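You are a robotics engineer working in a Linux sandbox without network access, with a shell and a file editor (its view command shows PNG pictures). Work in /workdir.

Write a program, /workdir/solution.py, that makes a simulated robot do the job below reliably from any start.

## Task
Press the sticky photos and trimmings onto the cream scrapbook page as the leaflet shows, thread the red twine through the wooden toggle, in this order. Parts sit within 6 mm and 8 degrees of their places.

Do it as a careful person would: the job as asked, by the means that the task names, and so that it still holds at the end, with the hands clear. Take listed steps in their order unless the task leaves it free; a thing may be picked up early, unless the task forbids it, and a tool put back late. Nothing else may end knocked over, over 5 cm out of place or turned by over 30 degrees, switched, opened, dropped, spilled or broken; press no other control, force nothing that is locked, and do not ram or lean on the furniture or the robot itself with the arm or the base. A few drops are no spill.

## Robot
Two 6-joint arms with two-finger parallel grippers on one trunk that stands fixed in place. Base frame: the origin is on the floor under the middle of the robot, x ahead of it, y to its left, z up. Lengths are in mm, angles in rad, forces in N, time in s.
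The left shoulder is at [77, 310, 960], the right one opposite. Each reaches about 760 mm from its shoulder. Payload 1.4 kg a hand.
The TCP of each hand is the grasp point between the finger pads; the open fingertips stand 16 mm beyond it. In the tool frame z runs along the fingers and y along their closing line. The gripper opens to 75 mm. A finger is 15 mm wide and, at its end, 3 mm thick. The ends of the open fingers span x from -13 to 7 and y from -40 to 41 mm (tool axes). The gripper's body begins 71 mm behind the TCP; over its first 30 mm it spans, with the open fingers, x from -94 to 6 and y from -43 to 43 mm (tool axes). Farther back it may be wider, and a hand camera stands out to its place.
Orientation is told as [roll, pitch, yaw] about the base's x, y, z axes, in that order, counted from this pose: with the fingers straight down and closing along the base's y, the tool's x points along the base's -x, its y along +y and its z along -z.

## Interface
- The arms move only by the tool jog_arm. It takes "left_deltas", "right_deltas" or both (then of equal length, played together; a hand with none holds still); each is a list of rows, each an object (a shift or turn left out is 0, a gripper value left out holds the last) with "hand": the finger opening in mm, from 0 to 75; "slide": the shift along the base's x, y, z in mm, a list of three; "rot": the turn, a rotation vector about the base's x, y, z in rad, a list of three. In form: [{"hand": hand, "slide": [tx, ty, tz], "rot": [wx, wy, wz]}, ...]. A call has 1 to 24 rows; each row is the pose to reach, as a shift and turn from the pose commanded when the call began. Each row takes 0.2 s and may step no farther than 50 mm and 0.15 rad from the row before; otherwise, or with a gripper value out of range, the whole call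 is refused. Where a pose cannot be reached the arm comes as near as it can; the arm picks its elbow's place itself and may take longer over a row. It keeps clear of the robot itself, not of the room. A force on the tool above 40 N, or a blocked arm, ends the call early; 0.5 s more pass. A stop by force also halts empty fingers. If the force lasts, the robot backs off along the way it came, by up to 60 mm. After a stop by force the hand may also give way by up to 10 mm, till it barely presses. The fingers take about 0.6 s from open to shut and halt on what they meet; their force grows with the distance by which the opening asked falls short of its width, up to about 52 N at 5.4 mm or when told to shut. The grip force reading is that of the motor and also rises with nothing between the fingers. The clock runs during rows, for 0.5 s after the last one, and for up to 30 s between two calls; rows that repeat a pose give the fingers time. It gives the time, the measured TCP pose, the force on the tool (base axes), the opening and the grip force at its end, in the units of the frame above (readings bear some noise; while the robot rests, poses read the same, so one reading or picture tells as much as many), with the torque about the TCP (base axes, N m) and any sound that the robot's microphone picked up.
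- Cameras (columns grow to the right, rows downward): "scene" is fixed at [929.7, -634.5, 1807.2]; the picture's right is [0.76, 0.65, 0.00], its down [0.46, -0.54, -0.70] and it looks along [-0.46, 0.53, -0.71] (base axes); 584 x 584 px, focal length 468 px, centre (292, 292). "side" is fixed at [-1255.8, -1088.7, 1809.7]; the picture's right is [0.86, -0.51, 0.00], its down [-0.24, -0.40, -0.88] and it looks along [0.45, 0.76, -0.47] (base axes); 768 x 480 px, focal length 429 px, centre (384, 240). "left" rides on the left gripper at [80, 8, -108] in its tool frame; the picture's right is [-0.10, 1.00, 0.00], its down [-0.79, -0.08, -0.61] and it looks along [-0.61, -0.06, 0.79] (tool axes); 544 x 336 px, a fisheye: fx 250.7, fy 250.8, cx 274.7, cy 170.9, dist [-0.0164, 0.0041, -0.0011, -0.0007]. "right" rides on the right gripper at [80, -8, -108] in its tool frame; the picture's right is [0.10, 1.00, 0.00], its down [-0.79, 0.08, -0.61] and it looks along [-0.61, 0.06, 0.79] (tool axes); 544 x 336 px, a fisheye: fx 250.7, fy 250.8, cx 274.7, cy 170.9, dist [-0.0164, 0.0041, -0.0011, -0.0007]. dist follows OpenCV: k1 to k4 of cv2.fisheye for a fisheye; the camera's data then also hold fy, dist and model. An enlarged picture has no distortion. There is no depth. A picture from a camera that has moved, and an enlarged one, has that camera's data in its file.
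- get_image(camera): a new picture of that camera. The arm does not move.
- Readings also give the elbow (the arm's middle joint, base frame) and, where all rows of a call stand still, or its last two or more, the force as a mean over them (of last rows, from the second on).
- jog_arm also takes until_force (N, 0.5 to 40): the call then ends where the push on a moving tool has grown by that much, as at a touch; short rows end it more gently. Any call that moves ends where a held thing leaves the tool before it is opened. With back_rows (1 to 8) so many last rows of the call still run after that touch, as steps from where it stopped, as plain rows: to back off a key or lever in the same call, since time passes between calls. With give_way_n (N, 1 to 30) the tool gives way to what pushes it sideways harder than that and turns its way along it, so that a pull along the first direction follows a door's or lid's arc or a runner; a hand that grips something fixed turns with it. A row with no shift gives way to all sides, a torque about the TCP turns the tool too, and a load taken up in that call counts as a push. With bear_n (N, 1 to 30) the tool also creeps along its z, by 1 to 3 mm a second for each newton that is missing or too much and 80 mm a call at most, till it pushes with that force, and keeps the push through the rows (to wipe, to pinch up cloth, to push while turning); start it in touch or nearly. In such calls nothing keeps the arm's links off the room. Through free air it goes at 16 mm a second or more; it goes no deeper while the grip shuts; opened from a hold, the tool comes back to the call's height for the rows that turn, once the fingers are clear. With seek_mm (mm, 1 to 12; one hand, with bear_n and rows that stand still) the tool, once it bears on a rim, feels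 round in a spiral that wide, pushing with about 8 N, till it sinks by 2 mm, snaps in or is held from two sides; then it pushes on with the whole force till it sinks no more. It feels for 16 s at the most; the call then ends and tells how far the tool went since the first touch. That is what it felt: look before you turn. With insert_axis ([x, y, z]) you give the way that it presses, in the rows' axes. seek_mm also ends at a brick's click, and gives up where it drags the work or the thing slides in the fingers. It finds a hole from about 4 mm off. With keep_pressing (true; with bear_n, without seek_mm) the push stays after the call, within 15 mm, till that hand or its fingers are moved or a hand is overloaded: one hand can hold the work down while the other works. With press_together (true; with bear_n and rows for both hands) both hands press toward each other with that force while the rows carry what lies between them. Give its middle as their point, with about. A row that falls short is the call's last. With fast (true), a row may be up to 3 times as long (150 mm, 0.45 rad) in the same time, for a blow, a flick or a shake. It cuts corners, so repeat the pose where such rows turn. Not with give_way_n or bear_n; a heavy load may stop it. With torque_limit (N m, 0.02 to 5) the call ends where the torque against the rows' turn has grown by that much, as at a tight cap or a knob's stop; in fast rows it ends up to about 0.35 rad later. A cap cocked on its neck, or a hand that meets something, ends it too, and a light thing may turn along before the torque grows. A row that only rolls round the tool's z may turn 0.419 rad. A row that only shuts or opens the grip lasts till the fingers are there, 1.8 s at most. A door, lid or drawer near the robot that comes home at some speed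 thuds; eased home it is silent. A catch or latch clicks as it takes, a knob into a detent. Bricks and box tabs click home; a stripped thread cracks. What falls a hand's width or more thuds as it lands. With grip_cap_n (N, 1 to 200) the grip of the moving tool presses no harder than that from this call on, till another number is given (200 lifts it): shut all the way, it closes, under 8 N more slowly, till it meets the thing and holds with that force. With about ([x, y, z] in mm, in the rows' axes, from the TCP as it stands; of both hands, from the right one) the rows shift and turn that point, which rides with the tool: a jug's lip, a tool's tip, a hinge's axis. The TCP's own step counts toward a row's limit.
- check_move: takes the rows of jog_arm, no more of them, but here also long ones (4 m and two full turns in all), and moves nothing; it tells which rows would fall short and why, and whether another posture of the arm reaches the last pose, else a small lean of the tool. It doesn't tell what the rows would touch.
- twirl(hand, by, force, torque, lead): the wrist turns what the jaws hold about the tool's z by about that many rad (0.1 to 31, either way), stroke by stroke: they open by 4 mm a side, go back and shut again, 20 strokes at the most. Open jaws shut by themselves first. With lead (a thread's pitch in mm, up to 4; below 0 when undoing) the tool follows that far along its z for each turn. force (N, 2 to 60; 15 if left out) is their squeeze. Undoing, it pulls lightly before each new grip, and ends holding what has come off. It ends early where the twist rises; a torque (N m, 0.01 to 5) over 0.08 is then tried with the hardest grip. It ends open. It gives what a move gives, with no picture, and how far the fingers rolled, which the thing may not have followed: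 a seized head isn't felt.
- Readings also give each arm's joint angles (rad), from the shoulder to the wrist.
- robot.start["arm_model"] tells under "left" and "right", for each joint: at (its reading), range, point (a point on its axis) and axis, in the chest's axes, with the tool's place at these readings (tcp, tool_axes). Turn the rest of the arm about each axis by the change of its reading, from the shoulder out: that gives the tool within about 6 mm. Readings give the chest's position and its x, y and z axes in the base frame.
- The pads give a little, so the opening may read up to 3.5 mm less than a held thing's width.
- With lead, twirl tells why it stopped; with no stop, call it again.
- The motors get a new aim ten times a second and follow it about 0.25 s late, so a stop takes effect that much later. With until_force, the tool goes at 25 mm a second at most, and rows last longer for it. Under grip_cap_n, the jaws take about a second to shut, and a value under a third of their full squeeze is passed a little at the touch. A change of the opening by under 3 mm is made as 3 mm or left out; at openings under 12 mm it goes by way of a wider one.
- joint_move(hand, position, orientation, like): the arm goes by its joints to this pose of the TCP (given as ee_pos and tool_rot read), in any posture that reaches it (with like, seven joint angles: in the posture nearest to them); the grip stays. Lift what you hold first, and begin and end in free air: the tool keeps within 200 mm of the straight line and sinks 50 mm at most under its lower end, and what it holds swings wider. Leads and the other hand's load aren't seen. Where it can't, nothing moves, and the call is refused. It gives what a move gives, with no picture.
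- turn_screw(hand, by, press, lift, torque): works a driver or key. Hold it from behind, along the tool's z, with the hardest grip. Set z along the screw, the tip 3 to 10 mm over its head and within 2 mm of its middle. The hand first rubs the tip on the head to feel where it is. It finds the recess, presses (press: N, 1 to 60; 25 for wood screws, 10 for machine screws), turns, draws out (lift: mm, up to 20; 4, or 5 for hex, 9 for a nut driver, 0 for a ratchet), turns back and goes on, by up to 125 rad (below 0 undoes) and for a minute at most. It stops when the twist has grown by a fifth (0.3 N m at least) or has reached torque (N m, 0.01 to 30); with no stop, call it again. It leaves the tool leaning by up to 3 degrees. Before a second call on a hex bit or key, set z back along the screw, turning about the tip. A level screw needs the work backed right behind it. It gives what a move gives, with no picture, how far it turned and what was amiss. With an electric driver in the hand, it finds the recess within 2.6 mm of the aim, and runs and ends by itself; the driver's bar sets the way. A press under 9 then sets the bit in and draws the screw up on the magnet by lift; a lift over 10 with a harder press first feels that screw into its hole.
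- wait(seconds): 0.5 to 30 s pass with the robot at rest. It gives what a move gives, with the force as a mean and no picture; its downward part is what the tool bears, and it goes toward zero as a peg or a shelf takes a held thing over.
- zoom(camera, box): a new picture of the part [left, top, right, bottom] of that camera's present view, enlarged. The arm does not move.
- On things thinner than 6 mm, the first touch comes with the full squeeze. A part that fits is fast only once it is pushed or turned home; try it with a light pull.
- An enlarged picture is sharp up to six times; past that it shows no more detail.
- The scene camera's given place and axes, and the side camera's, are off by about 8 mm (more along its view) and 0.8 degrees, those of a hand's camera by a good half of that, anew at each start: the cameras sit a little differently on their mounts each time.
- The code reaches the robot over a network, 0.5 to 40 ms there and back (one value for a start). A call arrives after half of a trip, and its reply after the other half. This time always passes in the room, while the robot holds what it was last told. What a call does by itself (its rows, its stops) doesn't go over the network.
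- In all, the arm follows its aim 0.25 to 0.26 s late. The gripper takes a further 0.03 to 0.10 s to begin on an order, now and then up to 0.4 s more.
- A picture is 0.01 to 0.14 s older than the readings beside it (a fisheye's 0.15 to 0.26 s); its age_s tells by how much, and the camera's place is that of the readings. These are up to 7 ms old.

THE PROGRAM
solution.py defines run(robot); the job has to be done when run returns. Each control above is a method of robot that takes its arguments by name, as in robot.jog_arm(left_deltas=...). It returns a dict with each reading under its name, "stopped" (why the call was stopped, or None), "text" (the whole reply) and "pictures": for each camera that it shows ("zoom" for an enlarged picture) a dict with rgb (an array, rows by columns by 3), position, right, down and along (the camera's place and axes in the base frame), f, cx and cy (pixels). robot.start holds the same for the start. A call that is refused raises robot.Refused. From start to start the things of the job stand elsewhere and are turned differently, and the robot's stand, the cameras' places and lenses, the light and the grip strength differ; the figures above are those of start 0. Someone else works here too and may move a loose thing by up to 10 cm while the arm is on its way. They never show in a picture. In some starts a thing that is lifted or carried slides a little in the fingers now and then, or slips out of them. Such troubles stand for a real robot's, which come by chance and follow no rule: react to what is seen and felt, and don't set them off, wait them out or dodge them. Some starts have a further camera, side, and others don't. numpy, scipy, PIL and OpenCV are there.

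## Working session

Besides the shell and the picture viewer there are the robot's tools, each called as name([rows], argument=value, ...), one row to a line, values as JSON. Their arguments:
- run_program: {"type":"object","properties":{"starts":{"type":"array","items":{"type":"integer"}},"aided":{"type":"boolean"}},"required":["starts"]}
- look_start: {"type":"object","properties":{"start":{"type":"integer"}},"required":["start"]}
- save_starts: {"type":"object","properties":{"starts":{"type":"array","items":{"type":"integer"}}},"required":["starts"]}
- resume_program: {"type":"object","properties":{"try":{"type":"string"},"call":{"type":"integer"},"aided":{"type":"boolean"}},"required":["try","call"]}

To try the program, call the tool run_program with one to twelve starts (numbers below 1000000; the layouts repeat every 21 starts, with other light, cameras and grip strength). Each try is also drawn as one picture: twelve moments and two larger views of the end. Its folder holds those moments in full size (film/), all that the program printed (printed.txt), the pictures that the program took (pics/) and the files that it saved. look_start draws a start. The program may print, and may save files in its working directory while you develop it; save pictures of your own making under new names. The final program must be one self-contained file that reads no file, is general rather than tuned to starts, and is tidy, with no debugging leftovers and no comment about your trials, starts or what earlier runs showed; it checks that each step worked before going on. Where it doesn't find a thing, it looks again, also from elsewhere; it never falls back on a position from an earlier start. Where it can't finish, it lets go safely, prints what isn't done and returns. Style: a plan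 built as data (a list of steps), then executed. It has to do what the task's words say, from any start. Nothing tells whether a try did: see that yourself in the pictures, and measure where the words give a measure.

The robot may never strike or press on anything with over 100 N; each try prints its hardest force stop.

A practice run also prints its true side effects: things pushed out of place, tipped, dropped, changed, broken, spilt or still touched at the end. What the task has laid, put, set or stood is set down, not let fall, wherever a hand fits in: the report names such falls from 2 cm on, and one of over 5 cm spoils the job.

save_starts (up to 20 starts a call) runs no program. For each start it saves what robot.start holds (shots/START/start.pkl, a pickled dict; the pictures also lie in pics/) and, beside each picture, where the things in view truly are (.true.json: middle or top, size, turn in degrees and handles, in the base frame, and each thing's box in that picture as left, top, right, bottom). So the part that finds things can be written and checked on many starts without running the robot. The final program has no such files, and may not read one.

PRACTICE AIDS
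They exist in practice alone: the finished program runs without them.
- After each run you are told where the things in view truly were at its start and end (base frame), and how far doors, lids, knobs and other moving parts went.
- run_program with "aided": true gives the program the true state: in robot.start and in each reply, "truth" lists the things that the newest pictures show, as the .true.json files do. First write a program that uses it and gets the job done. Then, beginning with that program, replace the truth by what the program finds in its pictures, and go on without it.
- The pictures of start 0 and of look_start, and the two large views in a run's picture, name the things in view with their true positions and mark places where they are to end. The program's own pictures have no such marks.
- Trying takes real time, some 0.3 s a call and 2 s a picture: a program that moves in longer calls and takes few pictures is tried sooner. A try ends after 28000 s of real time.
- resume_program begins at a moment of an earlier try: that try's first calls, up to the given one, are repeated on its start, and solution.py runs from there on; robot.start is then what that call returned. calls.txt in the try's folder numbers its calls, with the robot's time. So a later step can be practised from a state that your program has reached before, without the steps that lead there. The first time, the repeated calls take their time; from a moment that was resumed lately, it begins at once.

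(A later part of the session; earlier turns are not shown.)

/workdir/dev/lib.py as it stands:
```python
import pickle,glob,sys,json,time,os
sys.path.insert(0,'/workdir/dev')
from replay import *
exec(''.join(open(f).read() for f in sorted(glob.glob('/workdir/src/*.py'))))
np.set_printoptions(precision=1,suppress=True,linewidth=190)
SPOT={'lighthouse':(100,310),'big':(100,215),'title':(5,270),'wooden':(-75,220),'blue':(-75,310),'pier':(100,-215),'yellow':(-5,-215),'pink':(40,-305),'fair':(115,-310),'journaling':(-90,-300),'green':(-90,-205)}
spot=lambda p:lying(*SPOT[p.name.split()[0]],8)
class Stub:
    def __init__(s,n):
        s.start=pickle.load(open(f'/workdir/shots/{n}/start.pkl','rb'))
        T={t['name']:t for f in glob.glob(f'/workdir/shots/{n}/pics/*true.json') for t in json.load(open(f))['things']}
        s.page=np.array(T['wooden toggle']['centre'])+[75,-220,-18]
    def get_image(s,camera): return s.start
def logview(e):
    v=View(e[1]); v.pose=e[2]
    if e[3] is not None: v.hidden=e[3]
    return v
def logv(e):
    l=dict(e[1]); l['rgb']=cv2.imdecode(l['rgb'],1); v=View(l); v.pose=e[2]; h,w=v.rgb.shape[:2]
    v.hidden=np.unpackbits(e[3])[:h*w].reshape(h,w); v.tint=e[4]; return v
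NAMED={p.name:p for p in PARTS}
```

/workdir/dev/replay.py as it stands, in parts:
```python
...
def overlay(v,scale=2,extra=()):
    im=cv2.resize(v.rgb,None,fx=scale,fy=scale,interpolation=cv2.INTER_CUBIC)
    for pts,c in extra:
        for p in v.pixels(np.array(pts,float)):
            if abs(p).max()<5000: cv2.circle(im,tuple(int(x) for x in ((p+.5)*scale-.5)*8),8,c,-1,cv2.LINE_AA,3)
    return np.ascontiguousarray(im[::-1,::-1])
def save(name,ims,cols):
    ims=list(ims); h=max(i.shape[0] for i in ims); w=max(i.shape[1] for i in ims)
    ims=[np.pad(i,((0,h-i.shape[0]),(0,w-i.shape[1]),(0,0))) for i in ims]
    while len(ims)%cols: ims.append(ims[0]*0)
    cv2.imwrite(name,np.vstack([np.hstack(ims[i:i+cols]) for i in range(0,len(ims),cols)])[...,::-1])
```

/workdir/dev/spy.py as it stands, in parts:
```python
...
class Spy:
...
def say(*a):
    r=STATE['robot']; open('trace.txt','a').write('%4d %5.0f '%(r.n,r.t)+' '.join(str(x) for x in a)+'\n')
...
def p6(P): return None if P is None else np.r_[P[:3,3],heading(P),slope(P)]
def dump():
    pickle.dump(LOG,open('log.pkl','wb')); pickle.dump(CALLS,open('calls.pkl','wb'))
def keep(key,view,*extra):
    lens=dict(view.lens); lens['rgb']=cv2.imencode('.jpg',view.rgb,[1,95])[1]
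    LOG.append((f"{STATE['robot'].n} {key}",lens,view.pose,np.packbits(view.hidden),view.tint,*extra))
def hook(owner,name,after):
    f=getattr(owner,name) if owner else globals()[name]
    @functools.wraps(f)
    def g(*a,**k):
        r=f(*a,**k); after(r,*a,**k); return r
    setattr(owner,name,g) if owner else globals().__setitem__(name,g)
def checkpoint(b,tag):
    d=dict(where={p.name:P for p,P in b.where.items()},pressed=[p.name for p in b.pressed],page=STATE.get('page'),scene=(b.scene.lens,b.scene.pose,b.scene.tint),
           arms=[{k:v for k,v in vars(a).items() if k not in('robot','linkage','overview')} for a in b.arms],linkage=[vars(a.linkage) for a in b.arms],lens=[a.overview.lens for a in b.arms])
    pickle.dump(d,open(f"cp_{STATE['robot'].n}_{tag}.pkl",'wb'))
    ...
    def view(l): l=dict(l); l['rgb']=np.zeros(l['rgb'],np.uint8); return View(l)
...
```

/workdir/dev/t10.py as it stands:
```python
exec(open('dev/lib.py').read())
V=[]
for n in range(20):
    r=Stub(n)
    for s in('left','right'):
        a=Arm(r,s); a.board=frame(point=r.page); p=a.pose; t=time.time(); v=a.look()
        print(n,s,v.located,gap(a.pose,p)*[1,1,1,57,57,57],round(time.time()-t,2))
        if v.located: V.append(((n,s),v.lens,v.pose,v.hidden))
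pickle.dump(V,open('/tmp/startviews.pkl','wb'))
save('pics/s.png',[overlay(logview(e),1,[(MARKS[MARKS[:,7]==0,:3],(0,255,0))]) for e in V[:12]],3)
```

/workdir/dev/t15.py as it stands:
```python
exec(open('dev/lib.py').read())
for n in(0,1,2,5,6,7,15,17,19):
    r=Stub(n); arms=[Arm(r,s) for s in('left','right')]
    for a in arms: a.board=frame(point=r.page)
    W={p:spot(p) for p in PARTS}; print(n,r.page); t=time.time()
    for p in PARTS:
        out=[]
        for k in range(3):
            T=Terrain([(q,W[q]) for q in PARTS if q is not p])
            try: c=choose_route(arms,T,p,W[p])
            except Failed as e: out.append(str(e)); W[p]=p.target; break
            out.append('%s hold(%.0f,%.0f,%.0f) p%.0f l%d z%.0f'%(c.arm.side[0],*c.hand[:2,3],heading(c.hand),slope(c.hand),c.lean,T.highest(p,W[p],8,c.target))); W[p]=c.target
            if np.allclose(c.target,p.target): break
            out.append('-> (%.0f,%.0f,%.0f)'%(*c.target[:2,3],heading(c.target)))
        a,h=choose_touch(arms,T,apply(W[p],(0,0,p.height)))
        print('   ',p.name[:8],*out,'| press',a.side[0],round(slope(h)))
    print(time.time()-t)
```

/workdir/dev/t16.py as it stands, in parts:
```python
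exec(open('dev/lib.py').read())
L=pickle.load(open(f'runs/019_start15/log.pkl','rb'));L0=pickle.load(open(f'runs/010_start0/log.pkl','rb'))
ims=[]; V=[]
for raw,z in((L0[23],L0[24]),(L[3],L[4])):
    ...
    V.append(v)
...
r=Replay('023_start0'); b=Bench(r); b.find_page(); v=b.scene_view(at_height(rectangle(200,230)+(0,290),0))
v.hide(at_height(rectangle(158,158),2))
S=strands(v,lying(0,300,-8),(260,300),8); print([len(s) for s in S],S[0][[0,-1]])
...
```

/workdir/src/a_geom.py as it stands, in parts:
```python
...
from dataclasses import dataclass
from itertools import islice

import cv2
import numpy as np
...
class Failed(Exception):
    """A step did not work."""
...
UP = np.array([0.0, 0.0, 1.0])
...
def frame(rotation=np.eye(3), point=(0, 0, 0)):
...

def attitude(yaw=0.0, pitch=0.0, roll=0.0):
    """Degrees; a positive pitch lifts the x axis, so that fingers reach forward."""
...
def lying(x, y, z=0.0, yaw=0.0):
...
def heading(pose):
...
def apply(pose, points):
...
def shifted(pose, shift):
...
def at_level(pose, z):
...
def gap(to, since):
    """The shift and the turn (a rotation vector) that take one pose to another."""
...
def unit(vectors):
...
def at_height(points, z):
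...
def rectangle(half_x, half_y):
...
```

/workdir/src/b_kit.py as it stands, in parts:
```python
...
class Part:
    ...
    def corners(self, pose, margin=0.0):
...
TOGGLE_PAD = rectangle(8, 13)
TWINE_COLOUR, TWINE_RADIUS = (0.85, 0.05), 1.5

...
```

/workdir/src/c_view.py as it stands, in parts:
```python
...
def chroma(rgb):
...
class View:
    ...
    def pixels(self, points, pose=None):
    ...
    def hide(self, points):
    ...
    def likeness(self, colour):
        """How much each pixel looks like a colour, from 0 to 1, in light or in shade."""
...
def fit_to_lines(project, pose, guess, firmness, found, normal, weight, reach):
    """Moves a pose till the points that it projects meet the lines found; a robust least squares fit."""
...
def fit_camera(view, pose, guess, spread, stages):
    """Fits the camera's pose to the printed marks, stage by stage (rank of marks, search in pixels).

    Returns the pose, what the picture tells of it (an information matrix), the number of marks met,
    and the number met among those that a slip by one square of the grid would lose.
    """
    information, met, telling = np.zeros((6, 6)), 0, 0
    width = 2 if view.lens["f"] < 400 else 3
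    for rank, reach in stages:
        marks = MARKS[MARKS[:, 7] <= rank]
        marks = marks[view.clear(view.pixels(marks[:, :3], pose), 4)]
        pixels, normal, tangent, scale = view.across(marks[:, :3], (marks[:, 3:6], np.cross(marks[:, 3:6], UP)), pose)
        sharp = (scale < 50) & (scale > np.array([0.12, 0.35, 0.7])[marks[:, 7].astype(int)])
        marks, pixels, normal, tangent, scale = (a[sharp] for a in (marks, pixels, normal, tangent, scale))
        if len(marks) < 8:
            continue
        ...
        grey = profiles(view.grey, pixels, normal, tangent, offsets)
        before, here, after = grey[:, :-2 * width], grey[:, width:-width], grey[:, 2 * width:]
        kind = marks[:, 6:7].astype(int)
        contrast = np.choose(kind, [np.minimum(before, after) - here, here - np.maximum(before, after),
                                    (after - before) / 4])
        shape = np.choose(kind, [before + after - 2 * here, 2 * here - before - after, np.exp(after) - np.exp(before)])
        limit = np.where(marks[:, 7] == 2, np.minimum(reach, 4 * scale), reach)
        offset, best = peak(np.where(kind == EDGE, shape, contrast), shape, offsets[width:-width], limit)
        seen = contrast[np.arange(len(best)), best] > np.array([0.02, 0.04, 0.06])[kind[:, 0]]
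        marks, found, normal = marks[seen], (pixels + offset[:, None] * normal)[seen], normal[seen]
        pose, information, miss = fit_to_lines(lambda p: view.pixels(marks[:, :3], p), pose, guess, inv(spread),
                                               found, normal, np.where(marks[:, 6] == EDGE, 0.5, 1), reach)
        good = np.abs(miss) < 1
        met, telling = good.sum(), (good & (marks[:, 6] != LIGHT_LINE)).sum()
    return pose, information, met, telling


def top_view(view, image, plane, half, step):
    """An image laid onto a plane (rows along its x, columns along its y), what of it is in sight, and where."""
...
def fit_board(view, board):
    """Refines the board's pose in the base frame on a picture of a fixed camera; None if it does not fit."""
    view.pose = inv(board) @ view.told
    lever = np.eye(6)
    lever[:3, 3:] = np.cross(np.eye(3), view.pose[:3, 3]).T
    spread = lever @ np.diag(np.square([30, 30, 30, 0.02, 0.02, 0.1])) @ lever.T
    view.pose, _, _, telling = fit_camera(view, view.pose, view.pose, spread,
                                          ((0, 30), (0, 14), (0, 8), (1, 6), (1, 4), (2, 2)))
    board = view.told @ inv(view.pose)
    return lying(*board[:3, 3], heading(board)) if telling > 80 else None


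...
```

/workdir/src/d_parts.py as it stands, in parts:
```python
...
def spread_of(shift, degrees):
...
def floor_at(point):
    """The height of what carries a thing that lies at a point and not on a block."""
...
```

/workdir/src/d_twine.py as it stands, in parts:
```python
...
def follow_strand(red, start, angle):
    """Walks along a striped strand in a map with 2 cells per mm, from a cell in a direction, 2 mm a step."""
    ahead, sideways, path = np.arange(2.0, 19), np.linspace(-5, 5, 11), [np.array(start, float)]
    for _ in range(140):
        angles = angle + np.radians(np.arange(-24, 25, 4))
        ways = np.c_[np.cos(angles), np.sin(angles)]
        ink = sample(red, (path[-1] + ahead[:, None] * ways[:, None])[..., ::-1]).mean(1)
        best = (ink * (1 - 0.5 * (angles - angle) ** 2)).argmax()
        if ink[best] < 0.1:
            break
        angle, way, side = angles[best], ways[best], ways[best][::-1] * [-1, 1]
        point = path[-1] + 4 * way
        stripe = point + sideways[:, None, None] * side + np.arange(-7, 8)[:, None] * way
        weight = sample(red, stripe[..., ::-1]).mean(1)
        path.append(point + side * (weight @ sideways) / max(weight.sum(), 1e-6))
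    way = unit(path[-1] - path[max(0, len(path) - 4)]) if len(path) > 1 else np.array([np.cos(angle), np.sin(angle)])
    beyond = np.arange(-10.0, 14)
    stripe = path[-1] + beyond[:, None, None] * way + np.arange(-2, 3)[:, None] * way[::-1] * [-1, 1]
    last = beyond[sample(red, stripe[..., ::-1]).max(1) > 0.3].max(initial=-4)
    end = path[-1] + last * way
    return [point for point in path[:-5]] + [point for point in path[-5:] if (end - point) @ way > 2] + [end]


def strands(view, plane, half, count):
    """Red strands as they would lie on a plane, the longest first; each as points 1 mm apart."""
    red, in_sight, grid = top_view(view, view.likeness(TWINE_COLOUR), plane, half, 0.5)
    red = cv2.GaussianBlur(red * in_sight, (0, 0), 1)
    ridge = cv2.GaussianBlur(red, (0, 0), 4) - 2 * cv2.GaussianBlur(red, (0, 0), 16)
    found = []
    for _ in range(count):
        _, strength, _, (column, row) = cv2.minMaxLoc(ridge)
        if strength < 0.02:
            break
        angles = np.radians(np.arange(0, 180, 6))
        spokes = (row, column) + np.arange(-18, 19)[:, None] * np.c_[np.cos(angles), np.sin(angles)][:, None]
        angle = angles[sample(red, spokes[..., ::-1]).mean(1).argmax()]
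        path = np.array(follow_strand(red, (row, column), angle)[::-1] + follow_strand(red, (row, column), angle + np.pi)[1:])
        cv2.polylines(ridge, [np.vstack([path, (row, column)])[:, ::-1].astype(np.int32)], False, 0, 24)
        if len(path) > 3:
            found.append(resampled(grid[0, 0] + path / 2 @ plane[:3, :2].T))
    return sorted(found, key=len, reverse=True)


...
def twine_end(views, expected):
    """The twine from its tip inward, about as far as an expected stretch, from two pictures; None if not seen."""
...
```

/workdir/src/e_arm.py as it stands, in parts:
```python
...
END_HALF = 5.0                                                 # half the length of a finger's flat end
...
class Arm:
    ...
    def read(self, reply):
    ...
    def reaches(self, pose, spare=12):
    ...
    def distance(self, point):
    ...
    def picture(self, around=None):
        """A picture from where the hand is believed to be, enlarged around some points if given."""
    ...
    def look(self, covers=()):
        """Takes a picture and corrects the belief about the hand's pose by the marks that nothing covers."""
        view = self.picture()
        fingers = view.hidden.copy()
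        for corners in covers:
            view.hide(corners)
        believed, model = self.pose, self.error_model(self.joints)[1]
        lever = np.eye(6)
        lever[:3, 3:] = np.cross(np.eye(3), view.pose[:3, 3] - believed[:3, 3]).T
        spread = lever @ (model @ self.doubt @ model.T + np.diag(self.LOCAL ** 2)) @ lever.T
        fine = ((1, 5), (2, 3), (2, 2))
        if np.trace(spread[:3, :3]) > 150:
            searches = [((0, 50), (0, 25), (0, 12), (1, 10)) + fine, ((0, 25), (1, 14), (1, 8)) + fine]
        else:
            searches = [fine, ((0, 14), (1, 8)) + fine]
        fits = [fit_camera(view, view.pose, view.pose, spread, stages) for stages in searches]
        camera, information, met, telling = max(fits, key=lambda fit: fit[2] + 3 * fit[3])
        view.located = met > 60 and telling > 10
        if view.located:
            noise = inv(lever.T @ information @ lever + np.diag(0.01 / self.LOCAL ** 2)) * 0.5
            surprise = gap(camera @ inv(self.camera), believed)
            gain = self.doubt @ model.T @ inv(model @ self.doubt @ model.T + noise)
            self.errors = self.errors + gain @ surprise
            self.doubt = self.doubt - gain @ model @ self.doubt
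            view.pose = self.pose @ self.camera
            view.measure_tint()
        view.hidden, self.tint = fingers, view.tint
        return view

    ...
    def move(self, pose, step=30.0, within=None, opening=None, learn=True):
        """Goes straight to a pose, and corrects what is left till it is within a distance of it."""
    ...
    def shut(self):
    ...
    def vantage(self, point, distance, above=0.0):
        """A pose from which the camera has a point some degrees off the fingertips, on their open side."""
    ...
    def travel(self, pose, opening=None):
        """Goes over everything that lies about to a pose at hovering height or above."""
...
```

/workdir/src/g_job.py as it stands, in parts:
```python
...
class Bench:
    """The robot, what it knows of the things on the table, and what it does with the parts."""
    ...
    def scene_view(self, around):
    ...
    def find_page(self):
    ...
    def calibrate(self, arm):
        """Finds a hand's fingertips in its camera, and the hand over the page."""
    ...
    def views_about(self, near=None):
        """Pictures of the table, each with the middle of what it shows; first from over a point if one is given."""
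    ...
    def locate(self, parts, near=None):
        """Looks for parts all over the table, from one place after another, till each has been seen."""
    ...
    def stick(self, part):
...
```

View /workdir/pics/s.png

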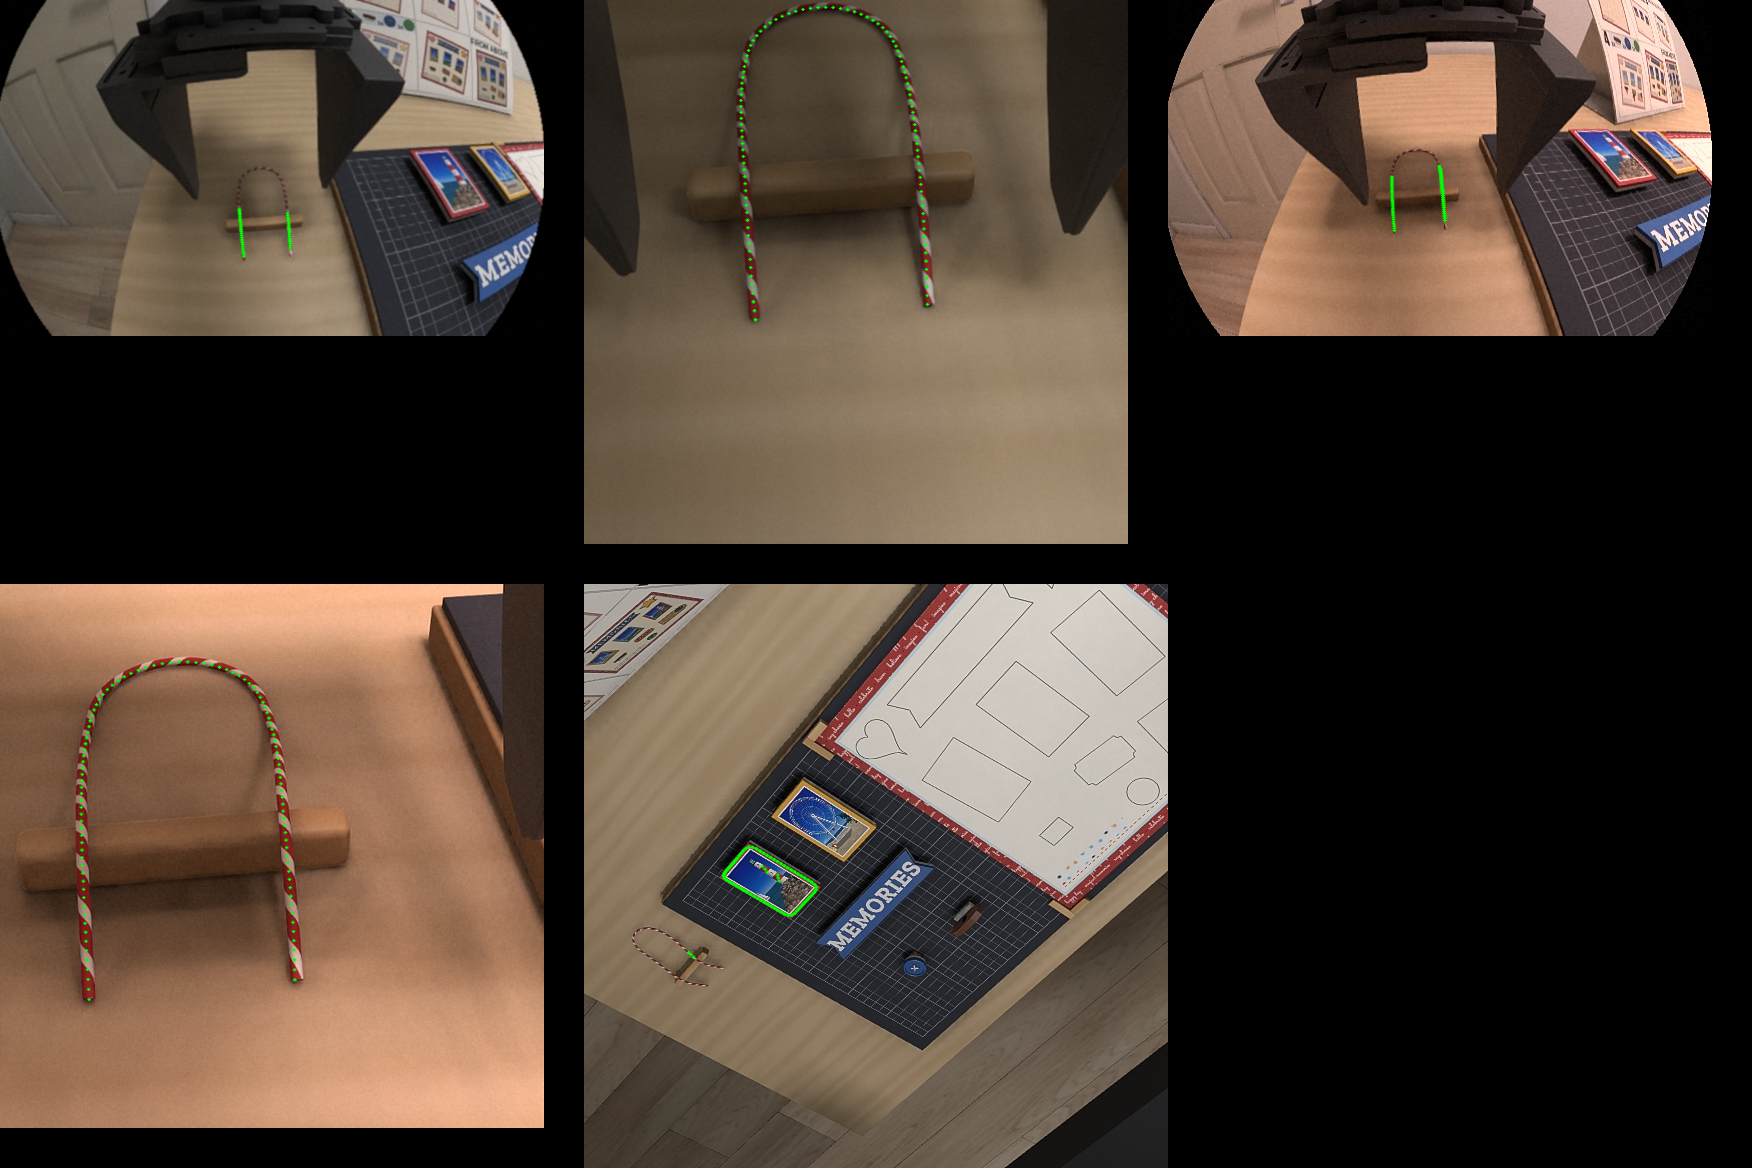

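```bash
cd /workdir; python3 - <<'E'
s=open('src/d_twine.py').read()
s=s.replace('''    red, in_sight, grid = top_view(view, view.likeness(TWINE_COLOUR), plane, half, 0.5)
    red = cv2.GaussianBlur(red * in_sight, (0, 0), 1)
''','''    red, in_sight, grid = top_view(view, (chroma(view.smooth) - view.tint) @ TWINE_HUE, plane, half, 0.5)
    red = cv2.GaussianBlur(red.clip(0).astype(np.float32), (0, 0), 1)
    red = cv2.morphologyEx(red, cv2.MORPH_TOPHAT, cv2.getStructuringElement(cv2.MORPH_ELLIPSE, (15, 15)))
    red = np.clip((red - 0.1) / 0.25, 0, 1) * in_sight
''')
s=s.replace("for _ in range(140):","for _ in range(125):")
open('src/d_twine.py','w').write(s)
s=open('src/b_kit.py').read()
s=s.replace("TWINE_COLOUR, TWINE_RADIUS = (0.85, 0.05), 1.5","TWINE_HUE, TWINE_RADIUS = (1.0, 0.4), 1.5")
open('src/b_kit.py','w').write(s)
E
sed -i 's/^v.hide(at_height(rectangle(158,158),2))/v.hide(at_height(rectangle(158,158),2)); [v.hide(p.corners(spot(p),3)) for p in PARTS]/' dev/t16.py; python3 dev/t16.py
```

```text
[87, 46, 14] [[149.9 140.5 130.6 120.7 110.7 104.8  94.8  84.9  75.   65.1]
 [498.1 501.3 502.3 502.4 501.9 501.6 500.9 500.5 499.8 499.1]] 0.0441741943359375
[209] [[ 63.6  73.5  83.4  93.3 103.3 103.5  93.5  83.6  73.7  63.7]
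 [467.  465.8 464.9 464.2 463.7 501.9 501.4 500.7 500.1 499.2]] 0.037845611572265625
[208] [[ 64.   73.9  83.9  93.9 103.9 102.9  92.9  83.   73.   63.1]
 [476.1 475.7 475.2 474.6 474.  512.  511.6 510.9 510.  509.1]] 0.04422259330749512
[212] [[ 63.2  73.1  83.   93.  102.9 102.7  92.8  82.9  73.   63. ]
 [477.  476.1 475.5 474.9 474.5 512.7 512.1 511.2 510.4 509.6]] 0.03591156005859375
[208] [[ 72.3 462.4  -8. ]
 [ 74.  497.7  -8. ]]
```

View /workdir/pics/s.png

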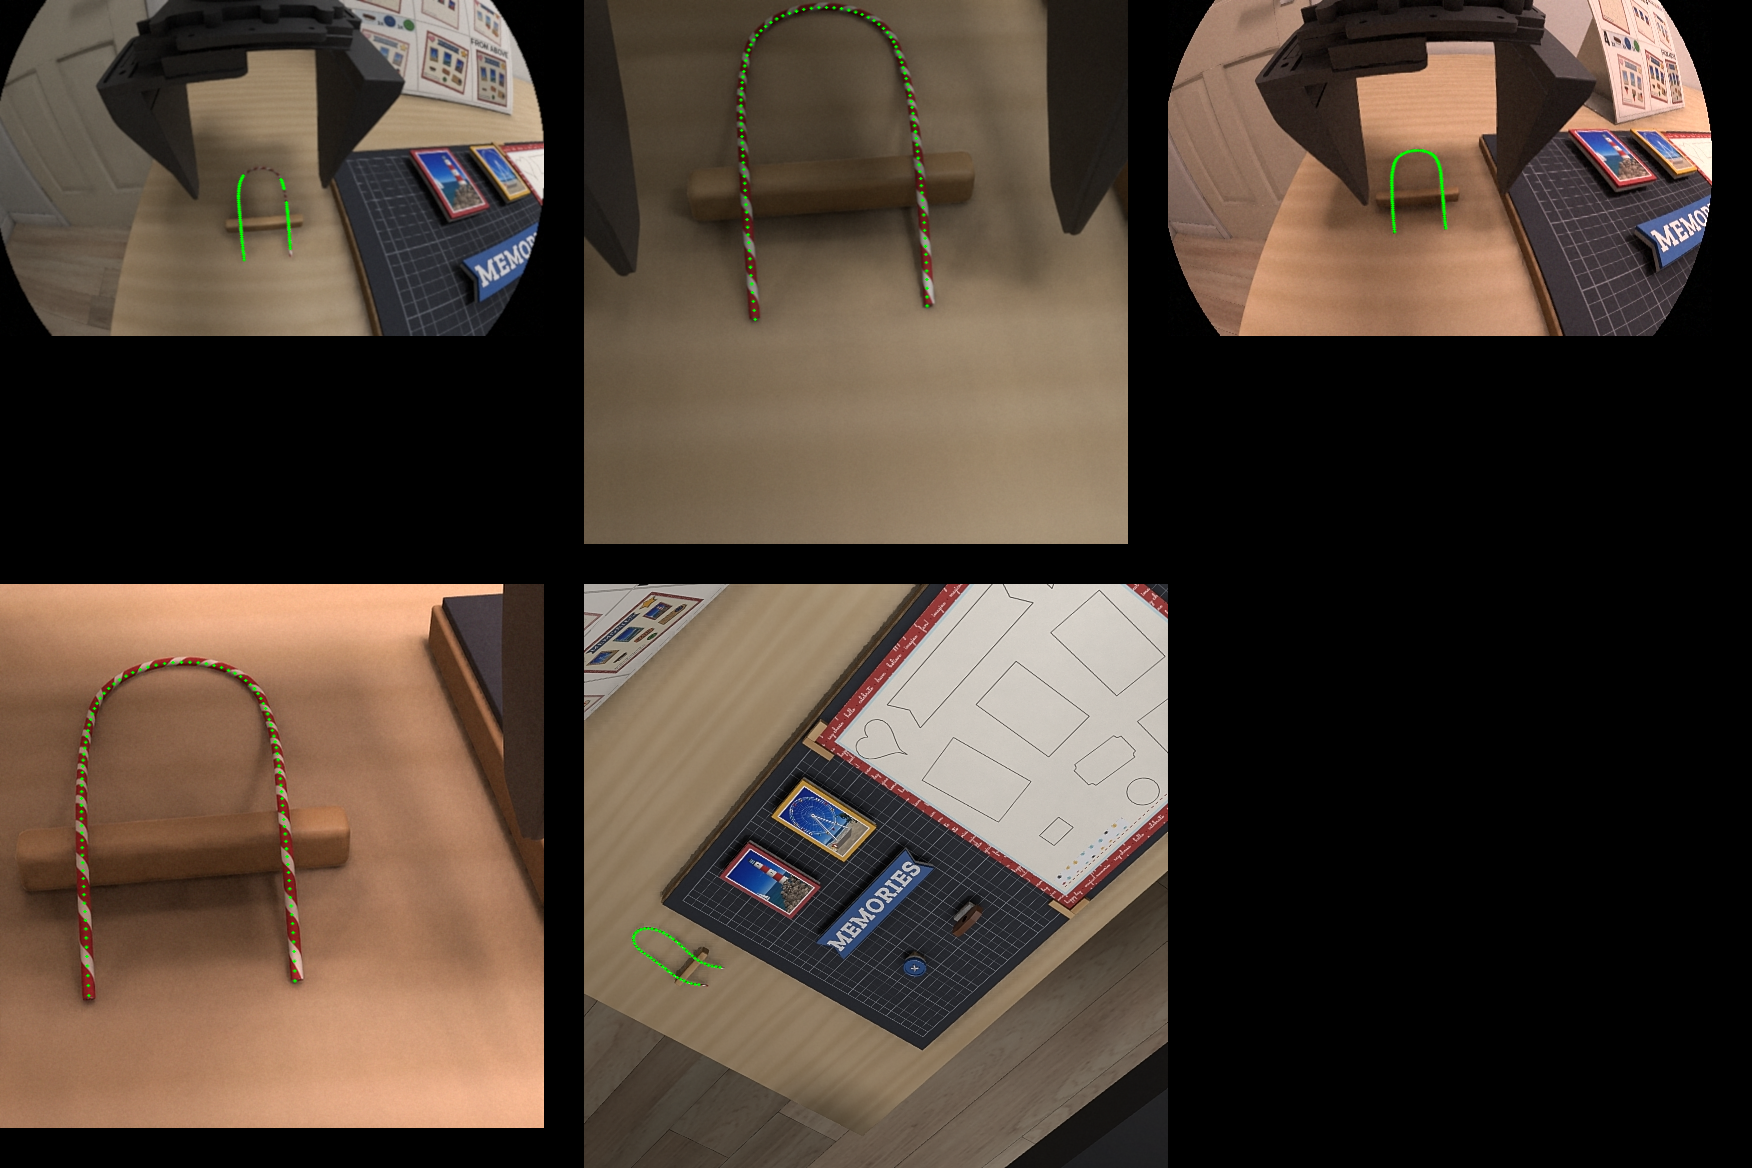

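```bash
cd /workdir; cat > dev/t17.py <<'E'
exec(open('dev/lib.py').read())
L=pickle.load(open(f'runs/019_start15/log.pkl','rb'));L0=pickle.load(open(f'runs/010_start0/log.pkl','rb'))
ims=[]
for e in(L[3],L0[23]):
    v=logview(e); P=v.pose; print(P[:3,3])
    for dy in(-20,-10,0,10):
        g=shifted(P,(0,dy,0)); r=fit_camera(v,g,g,spread_of(5,2),((1,5),(2,3),(2,2))); print(dy,r[0][:3,3],r[2:])
    im=overlay(v,4,[(MARKS[MARKS[:,7]==0,:3],(0,255,0)),(MARKS[(MARKS[:,7]==1),:3],(255,0,0))])
    ims.append(im[350:1344,1100:2100])
save('pics/s.png',ims,2)
E
python3 dev/t17.py
```

```text
[-36.8 488.8 119.7]
-20 [-36.1 469.9 119.3] (np.int64(254), np.int64(23))
-10 [-36.3 479.6 119.3] (np.int64(250), np.int64(31))
0 [-36.3 489.6 119.1] (np.int64(209), np.int64(20))
10 [-36.3 499.4 118.9] (np.int64(200), np.int64(32))
[-14.9 484.4 153.7]
-20 [-14.5 464.7 153.1] (np.int64(290), np.int64(32))
-10 [-14.  475.8 153.1] (np.int64(288), np.int64(32))
0 [-14.4 485.  153.3] (np.int64(296), np.int64(42))
10 [-14.5 494.9 153.2] (np.int64(244), np.int64(33))
```

View /workdir/pics/s.png

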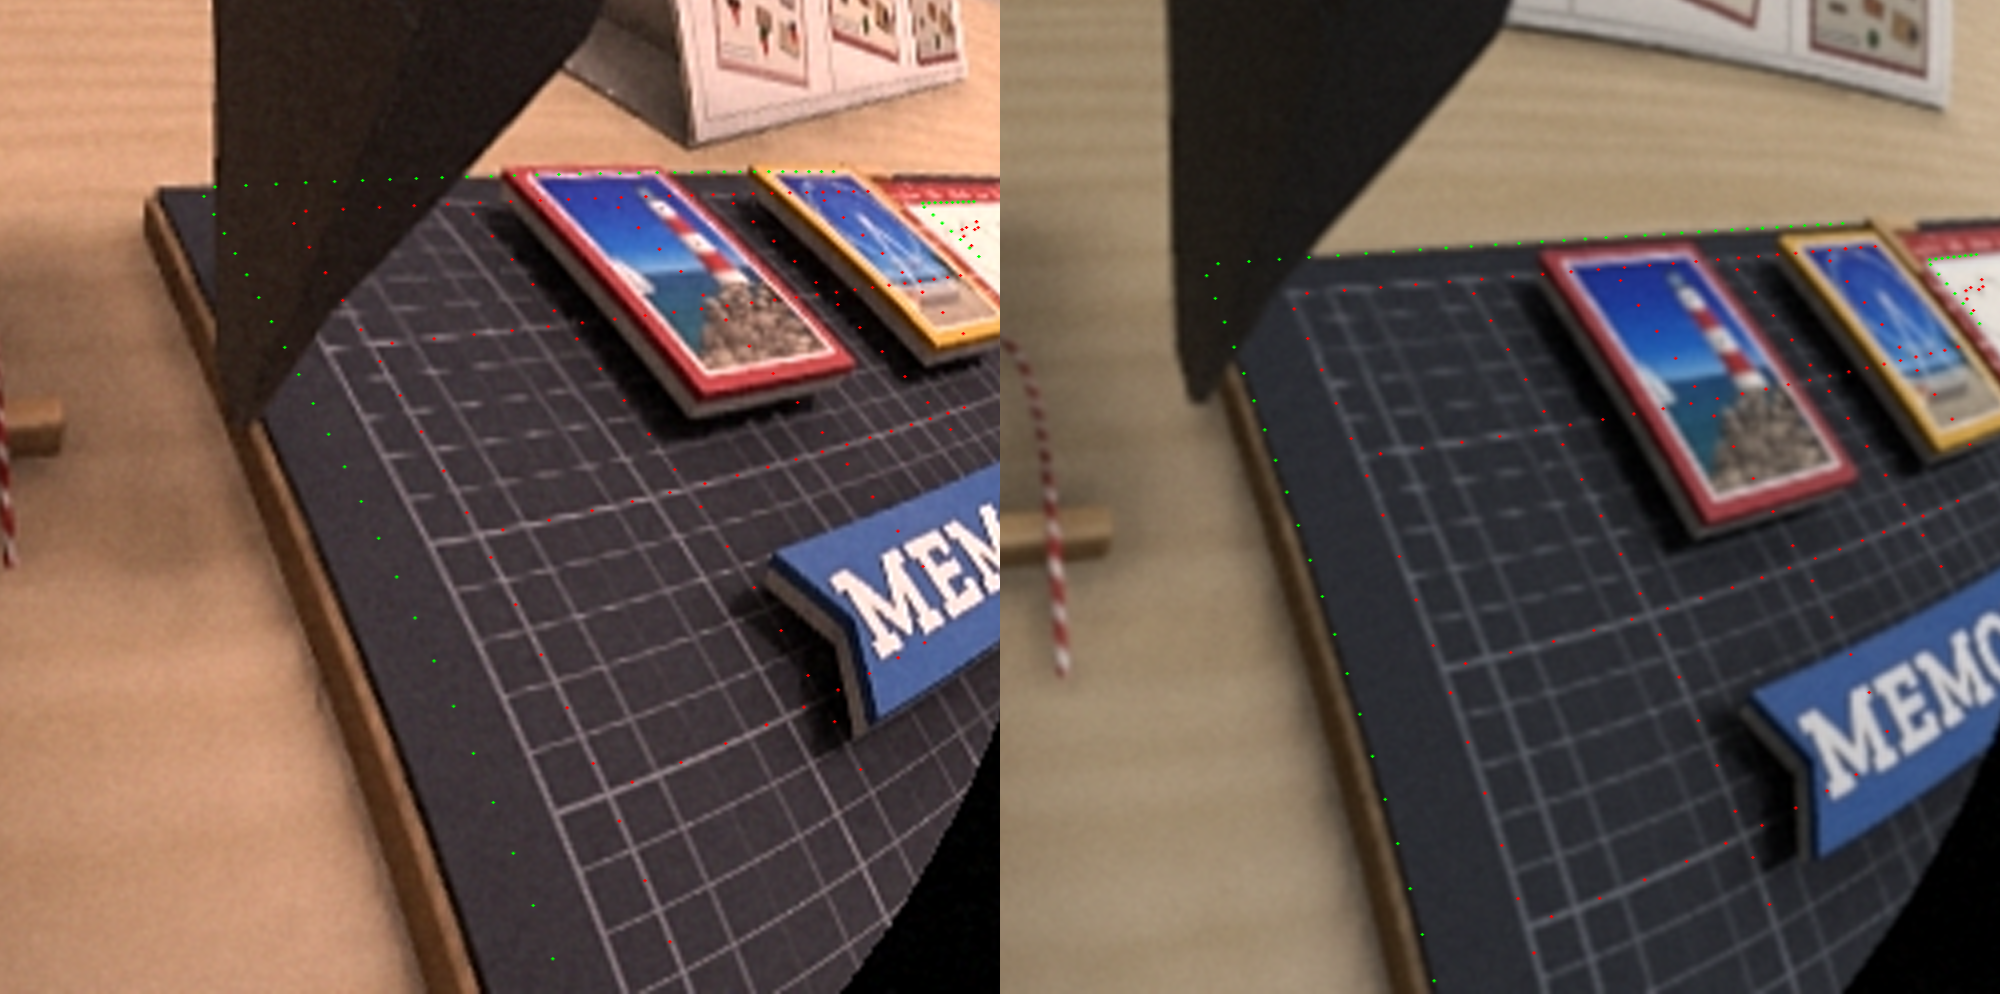

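```bash
cd /workdir; python3 - <<'E'
s=open('src/c_view.py').read()
s=s.replace('''    Returns the pose, what the picture tells of it (an information matrix), the number of marks met,
    and the number met among those that a slip by one square of the grid would lose.
    """
    information, met, telling = np.zeros((6, 6)), 0, 0
''','''    Returns a score that falls if the fit has slipped by a square of the grid, the number of marks met,
    the pose, and what the picture tells of it (an information matrix).
    """
    score, met, information = 0.0, 0, np.zeros((6, 6))
''')
s=s.replace('''        seen = contrast[np.arange(len(best)), best] > np.array([0.02, 0.04, 0.06])[kind[:, 0]]
        marks, found, normal = marks[seen], (pixels + offset[:, None] * normal)[seen], normal[seen]
        pose, information, miss = fit_to_lines(lambda p: view.pixels(marks[:, :3], p), pose, guess, inv(spread),
                                               found, normal, np.where(marks[:, 6] == EDGE, 0.5, 1), reach)
        good = np.abs(miss) < 1
        met, telling = good.sum(), (good & (marks[:, 6] != LIGHT_LINE)).sum()
    return pose, information, met, telling
''','''        kind, contrast = kind[:, 0], contrast[np.arange(len(best)), best]
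        seen = contrast > np.array([0.02, 0.04, 0.06])[kind]
        pose, information, miss = fit_to_lines(lambda p: view.pixels(marks[:, :3], p), pose, guess, inv(spread),
                                               pixels + offset[:, None] * normal, normal,
                                               seen * np.where(kind == EDGE, 0.5, 1), reach)
        good, grid = seen & (np.abs(miss) < 1.2), kind == LIGHT_LINE
        bold, fine = (contrast[grid & (marks[:, 7] == r) & (scale > 0.7)].clip(0, 0.6) for r in (1, 2))
        met = good.sum()
        score = good[~grid].sum() / ((~grid).sum() + 10) + 0.5 * good.mean()
        score += 3 * (bold.sum() - len(bold) * fine.sum() / max(len(fine), 1)) / (len(bold) + 30)
    return score, met, pose, information
''')
s=s.replace('''    view.pose, _, _, telling = fit_camera(view, view.pose, view.pose, spread,
                                          ((0, 30), (0, 14), (0, 8), (1, 6), (1, 4), (2, 2)))
''','''    score, _, view.pose, _ = fit_camera(view, view.pose, view.pose, spread,
                                        ((0, 30), (0, 14), (0, 8), (1, 6), (1, 4), (2, 2)))
''').replace("if telling > 80 else None","if score > 0.6 else None")
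open('src/c_view.py','w').write(s)
E
cat > dev/t17.py <<'E'
exec(open('dev/lib.py').read())
np.set_printoptions(precision=2)
E=[]
for run in('019_start15','010_start0','013_start0'):
    E+=[(run,e) for e in pickle.load(open(f'runs/{run}/log.pkl','rb')) if 'raw' in str(e[0]) and 'leaf' not in str(e[0])]
E+=[('st',e) for e in pickle.load(open('/tmp/startviews.pkl','rb'))[::5]]
for run,e in E:
    v=logview(e); P=v.pose
    if run!='013_start0':
        for p in PARTS: v.hide(p.corners(spot(p),3))
    o=[]
    for d in((0,0),(0,-10),(0,10),(10,0),(-10,0),(0,-20)):
        g=shifted(P,(*d,0)); r=fit_camera(v,g,g,spread_of(5,2),((2,3),(2,2))); o.append(r[0]*(1 if d==(0,0) or norm(r[2][:3,3]-P[:3,3])>4 else -1))
        if d==(0,0): m=r[1]
    print(run,e[0],m,np.array(o))
E
python3 dev/t17.py
```

```text
019_start15 twine raw 193 [0.81 1.13 1.08 0.35 0.33 0.67]
019_start15 toggle raw 855 [1.63 0.82 0.87 0.92 0.84 0.64]
019_start15 held raw 672 [1.53 0.65 0.8  0.71 0.71 0.54]
019_start15 set raw 677 [1.6  0.67 0.84 0.65 0.7  0.57]
010_start0 ('right', 100, -215, 'raw') 653 [1.52 0.91 0.99 0.54 0.61 0.86]
010_start0 ('right', -5, -215, 'raw') 938 [1.57 0.92 0.73 0.77 0.79 0.62]
010_start0 ('right', 45, -305, 'raw') 752 [1.22 0.8  0.83 0.6  0.58 0.72]
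010_start0 ('right', 115, -310, 'raw') 689 [1.58 0.98 0.95 0.76 0.76 0.86]
010_start0 ('right', -90, -300, 'raw') 688 [1.59 0.98 0.93 0.79 0.74 0.88]
010_start0 ('right', -90, -205, 'raw') 792 [1.57 0.81 0.75 0.7  0.72 0.66]
010_start0 ('left', -75, 220, 'raw') 961 [1.62 0.91 0.91 0.75 0.75 0.68]
010_start0 ('left', -75, 310, 'raw') 837 [1.65 0.99 1.09 0.76 0.77 0.73]
010_start0 ('left', 5, 270, 'raw') 670 [1.56 1.25 1.05 0.83 0.75 0.98]
010_start0 ('left', 100, 215, 'raw') 530 [1.59 1.1  1.06 0.51 0.55 0.95]
010_start0 ('left', 100, 310, 'raw') 496 [1.6  1.09 1.11 0.61 0.61 0.89]
010_start0 ('left', 85, 482, 'raw') 295 [1.22 0.87 0.96 0.6  0.64 0.88]
013_start0 over raw 669 [1.39 0.86 0.92 0.46 0.56 0.78]
013_start0 down raw 569 [1.37 0.83 0.95 0.44 0.5  0.8 ]
013_start0 shut raw 571 [1.38 0.84 0.97 0.45 0.5  0.8 ]
013_start0 lifted raw 615 [1.37 0.82 0.91 0.42 0.52 0.81]
013_start0 carried raw 490 [1.1  0.45 0.46 0.48 0.56 0.31]
013_start0 low raw 449 [1.15 0.48 0.51 0.49 0.5  0.33]
013_start0 set raw 411 [1.16 0.57 0.54 0.52 0.53 0.38]
013_start0 away raw 538 [1.23 0.54 0.58 0.53 0.6  0.41]
013_start0 again raw 454 [1.18 0.56 0.53 0.49 0.53 0.33]
013_start0 pressed raw 542 [1.24 0.6  0.59 0.5  0.57 0.41]
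013_start0 pressed raw 536 [1.23 0.6  0.6  0.49 0.6  0.41]
013_start0 pressed raw 536 [1.22 0.57 0.59 0.5  0.56 0.39]
013_start0 pressed raw 507 [1.17 0.51 0.54 0.48 0.52 0.38]
st (0, 'left') 294 [1.34 1.25 0.96 0.98 0.82 0.78]
st (2, 'right') 951 [1.38 0.75 0.76 0.57 0.54 0.6 ]
st (5, 'left') 616 [1.18 0.66 0.8  0.63 0.54 0.49]
st (7, 'right') 1008 [1.27 0.68 0.69 0.62 0.58 0.55]
st (10, 'left') 377 [1.26 1.07 0.94 0.8  0.88 0.65]
st (12, 'right') 926 [1.45 0.8  0.82 0.56 0.58 0.64]
st (15, 'left') 768 [1.36 0.75 0.78 0.75 0.69 0.5 ]
st (17, 'right') 959 [1.42 0.77 0.77 0.57 0.56 0.58]
```

```bash
cd /workdir; python3 - <<'E'
s=open('src/e_arm.py').read()
a=s.index("        fits = [fit_camera("); b=s.index("        if view.located:\n            noise")
s=s[:a]+'''        best = max((fit_camera(view, view.pose, view.pose, spread, stages) for stages in searches), key=itemgetter(0))
        if best[0] < 1.35:
            slips = [shifted(best[2], (x, y, 0)) for x, y in ((10, 0), (-10, 0), (0, 10), (0, -10))]
            best = max([best] + [fit_camera(view, pose, view.pose, spread, fine[1:]) for pose in slips],
                       key=lambda fit: fit[0] - 0.01 * norm(gap(fit[2], view.pose)[:3]))
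        score, met, camera, information = best
        view.located = met > 40 and score > 0.7
'''+s[b:]
open('src/e_arm.py','w').write(s)
s=open('src/a_geom.py').read()
s=s.replace("from itertools import islice\n","from itertools import islice\nfrom operator import itemgetter\n")
open('src/a_geom.py','w').write(s)
E
cat > src/h_twine.py <<'E'


# ---------------------------------------------------------------- the twine

FREE_END = 42    # how far from its tip the twine is held
TWINE_JAWS = 16


def pointing(way):
    """The attitude, without roll, whose x axis runs along a direction."""
    return attitude(np.degrees(np.arctan2(way[1], way[0])), np.degrees(np.arcsin(unit(way)[2])))


class Threader:
    """Puts the twine through the toggle: one hand holds it, tip toward its own camera, and the other watches."""

    def __init__(self, bench):
        self.bench = bench

    def whole(self, view, middle, half):
        """The longest strand in a picture, away from the other red things."""
        view.hide(at_height(rectangle(158, 158), PAGE_Z))
        floor = floor_at(np.asarray(middle))
        return next(iter(strands(view, lying(*middle, floor + 5), half, 8)), np.zeros((0, 3)))

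    def find(self):
        """The twine from tip to tip, roughly."""
        bench = self.bench
        for view, middle in bench.views_about():
            line = self.whole(view, middle, 300)
            if len(line) > 40:
                middle = line.mean(0)
                arm = min(bench.arms, key=lambda arm: arm.distance(middle))
                pose = arm.vantage(at_height([middle[:2]], floor_at(middle))[0], 240, 12)
                if pose is not None:
                    bench.use(arm).travel(pose, 75)
                    bench.look(arm)
                    line = self.whole(arm.picture(middle + at_height(rectangle(70, 70), 0)), middle[:2], 130)
                    if len(line) > 170:
                        return arm, line
        raise Failed("the twine was not found")

    def pinch_pose(self, arm, point, way):
        """The most upright pose in which a hand has a point of the twine between its fingertips."""
        for pitch in range(5, 36, 5):
            low = max(point[2] - 4, floor_at(point))
            hand = frame(attitude(heading(pointing(way)), pitch), (*point[:2], low + END_HALF * np.sin(np.radians(pitch))))
            if arm.reaches(hand, 14) and arm.reaches(shifted(hand, 45 * UP), 8):
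                return hand
        return None

    def measure(self, arm, hand, expected):
        """The end of the twine where it lies, from two pictures taken left and right of a pose."""
        views = []
        for side in (30, -30):
            arm.travel(shifted(hand, 45 * UP + side * hand[:3, 1]), 75)
            self.bench.look(arm)
            views.append(arm.picture(np.vstack([expected + 18, expected - 18])))
        return twine_end(views, expected)

    def take(self):
        arm, line = self.find()
        ends = [line[::step][:FREE_END + 12] for step in (1, -1)]
        end = max(ends, key=lambda end: (line.mean(0) - end[0]) @ np.cross(UP, unit(end[-1] - end[0])))
        end = self.measure(arm, self.pinch_pose(arm, end[FREE_END], end[-1] - end[0]), end)
        hand = self.pinch_pose(arm, end[FREE_END], end[FREE_END + 5] - end[FREE_END - 5])
        arm.move(shifted(hand, 25 * UP), opening=TWINE_JAWS)
        self.bench.look(arm)
        arm.move(shifted(hand, 10 * UP), within=2)
        arm.move(hand, step=6, within=2)
        arm.shut()
        return arm, apply(inv(arm.pose), end[:FREE_END - 8])
E
cat >> dev/spy.py <<'E'
def _end(r,views,e):
    say('  end',None if r is None else (len(r),r[[0,len(r)//2,-1]].ravel()),'exp',e[[0,-1]].ravel())
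    for v in views: keep('end',v,None,r if r is not None else e)
hook(None,'twine_end',_end)
hook(Threader,'whole',lambda r,t,v,*a:(say('  whole',len(r),r[[0,-1]].ravel() if len(r) else ''),keep('whole',v,None,r)))
def snap(b,a,key,around=None):
    v=b.look(a); keep(key+' raw',v)
    if around is not None: v=a.picture(around); keep(key+' zoom',v)
    return v
def scene(b,key,c,h=70): keep(key+' scene',b.scene_view(np.asarray(c)+at_height(rectangle(h,h),0)))
def tw():
    t=TRUTH.get('red twine'); return None if t is None else (np.array(t['centre'])-STATE['page'],t['top_z']-STATE['page'][2],(np.array(t['corners'])-STATE['page'])[:,:2].ravel())
_fc=fit_camera
def fit_camera(*a):
    r=_fc(*a); STATE['scores']=STATE.get('scores',[])+[r[0]]; return r
def _look2(v,a,covers=()):
    s=STATE.pop('scores'); 
    if max(s)<1 or int(np.argmax(s[-4:])+len(s)-4)==int(np.argmax(s))>1 and max(s)>max(s[:2])+.1: say('  look',a.side,np.array(s)*100,p6(a.pose)); keep('weak look',v)
hook(Arm,'look',_look2)
E
cat > dev/x4.py <<'E'
def run(robot):
    robot=Spy(robot)
    try:
        b=Bench(robot); b.find_page(); b.locate(PARTS)
        for a in b.arms[::-1]: b.calibrate(a)
        for p in PARTS:
            try: b.stick(p)
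            except Failed: say(traceback.format_exc())
        t=Threader(b); a,end=t.take(); say('took',a.opening,p6(a.pose),end[[0,-1]].ravel(),tw()); checkpoint(b,'took')
        box=lambda:apply(a.pose,[(x,y,0) for x in(-50,40) for y in(-45,45)])
        snap(b,a,'shut',box()); scene(b,'shut',a.pose[:3,3])
        a.move(at_level(a.pose,32),step=8); snap(b,a,'lift',box()); scene(b,'lift',a.pose[:3,3]); say(tw())
        a.move(frame(attitude(0,20,-10),(0,300,32)),step=12); snap(b,a,'mid',box()); scene(b,'mid',a.pose[:3,3],110); say(tw())
        a.move(frame(attitude(0,20,-20),(-20,88,32)),step=12); snap(b,a,'there',box()); scene(b,'there',a.pose[:3,3],110); say(tw())
    except Exception: say(traceback.format_exc()); print(traceback.format_exc())
    finally: dump()
E
cat src/*.py dev/spy.py dev/x4.py > solution.py; python3 -c "
exec(open('solution.py').read())"; python3 dev/t10.py | awk '{print $3}' | sort | uniq -c; python3 dev/t15.py | grep -E "yellow|no hand"
```

```text
     40 True
    yellow s r hold(2,-2,18) p20 l0 z9 | press r 20
    yellow s r hold(2,-2,18) p20 l0 z9 | press r 20
    yellow s r hold(1,-2,18) p5 l0 z9 | press r 5
    yellow s r hold(1,-2,18) p10 l0 z9 | press r 10
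    yellow s r hold(1,-2,18) p5 l0 z9 | press r 5
    yellow s r hold(1,-2,18) p0 l0 z9 | press r 0
    yellow s r hold(1,-2,18) p10 l0 z9 | press r 15
    yellow s r hold(1,-2,18) p0 l0 z9 | press r 0
    yellow s r hold(1,-2,18) p5 l0 z9 | press r 5
```

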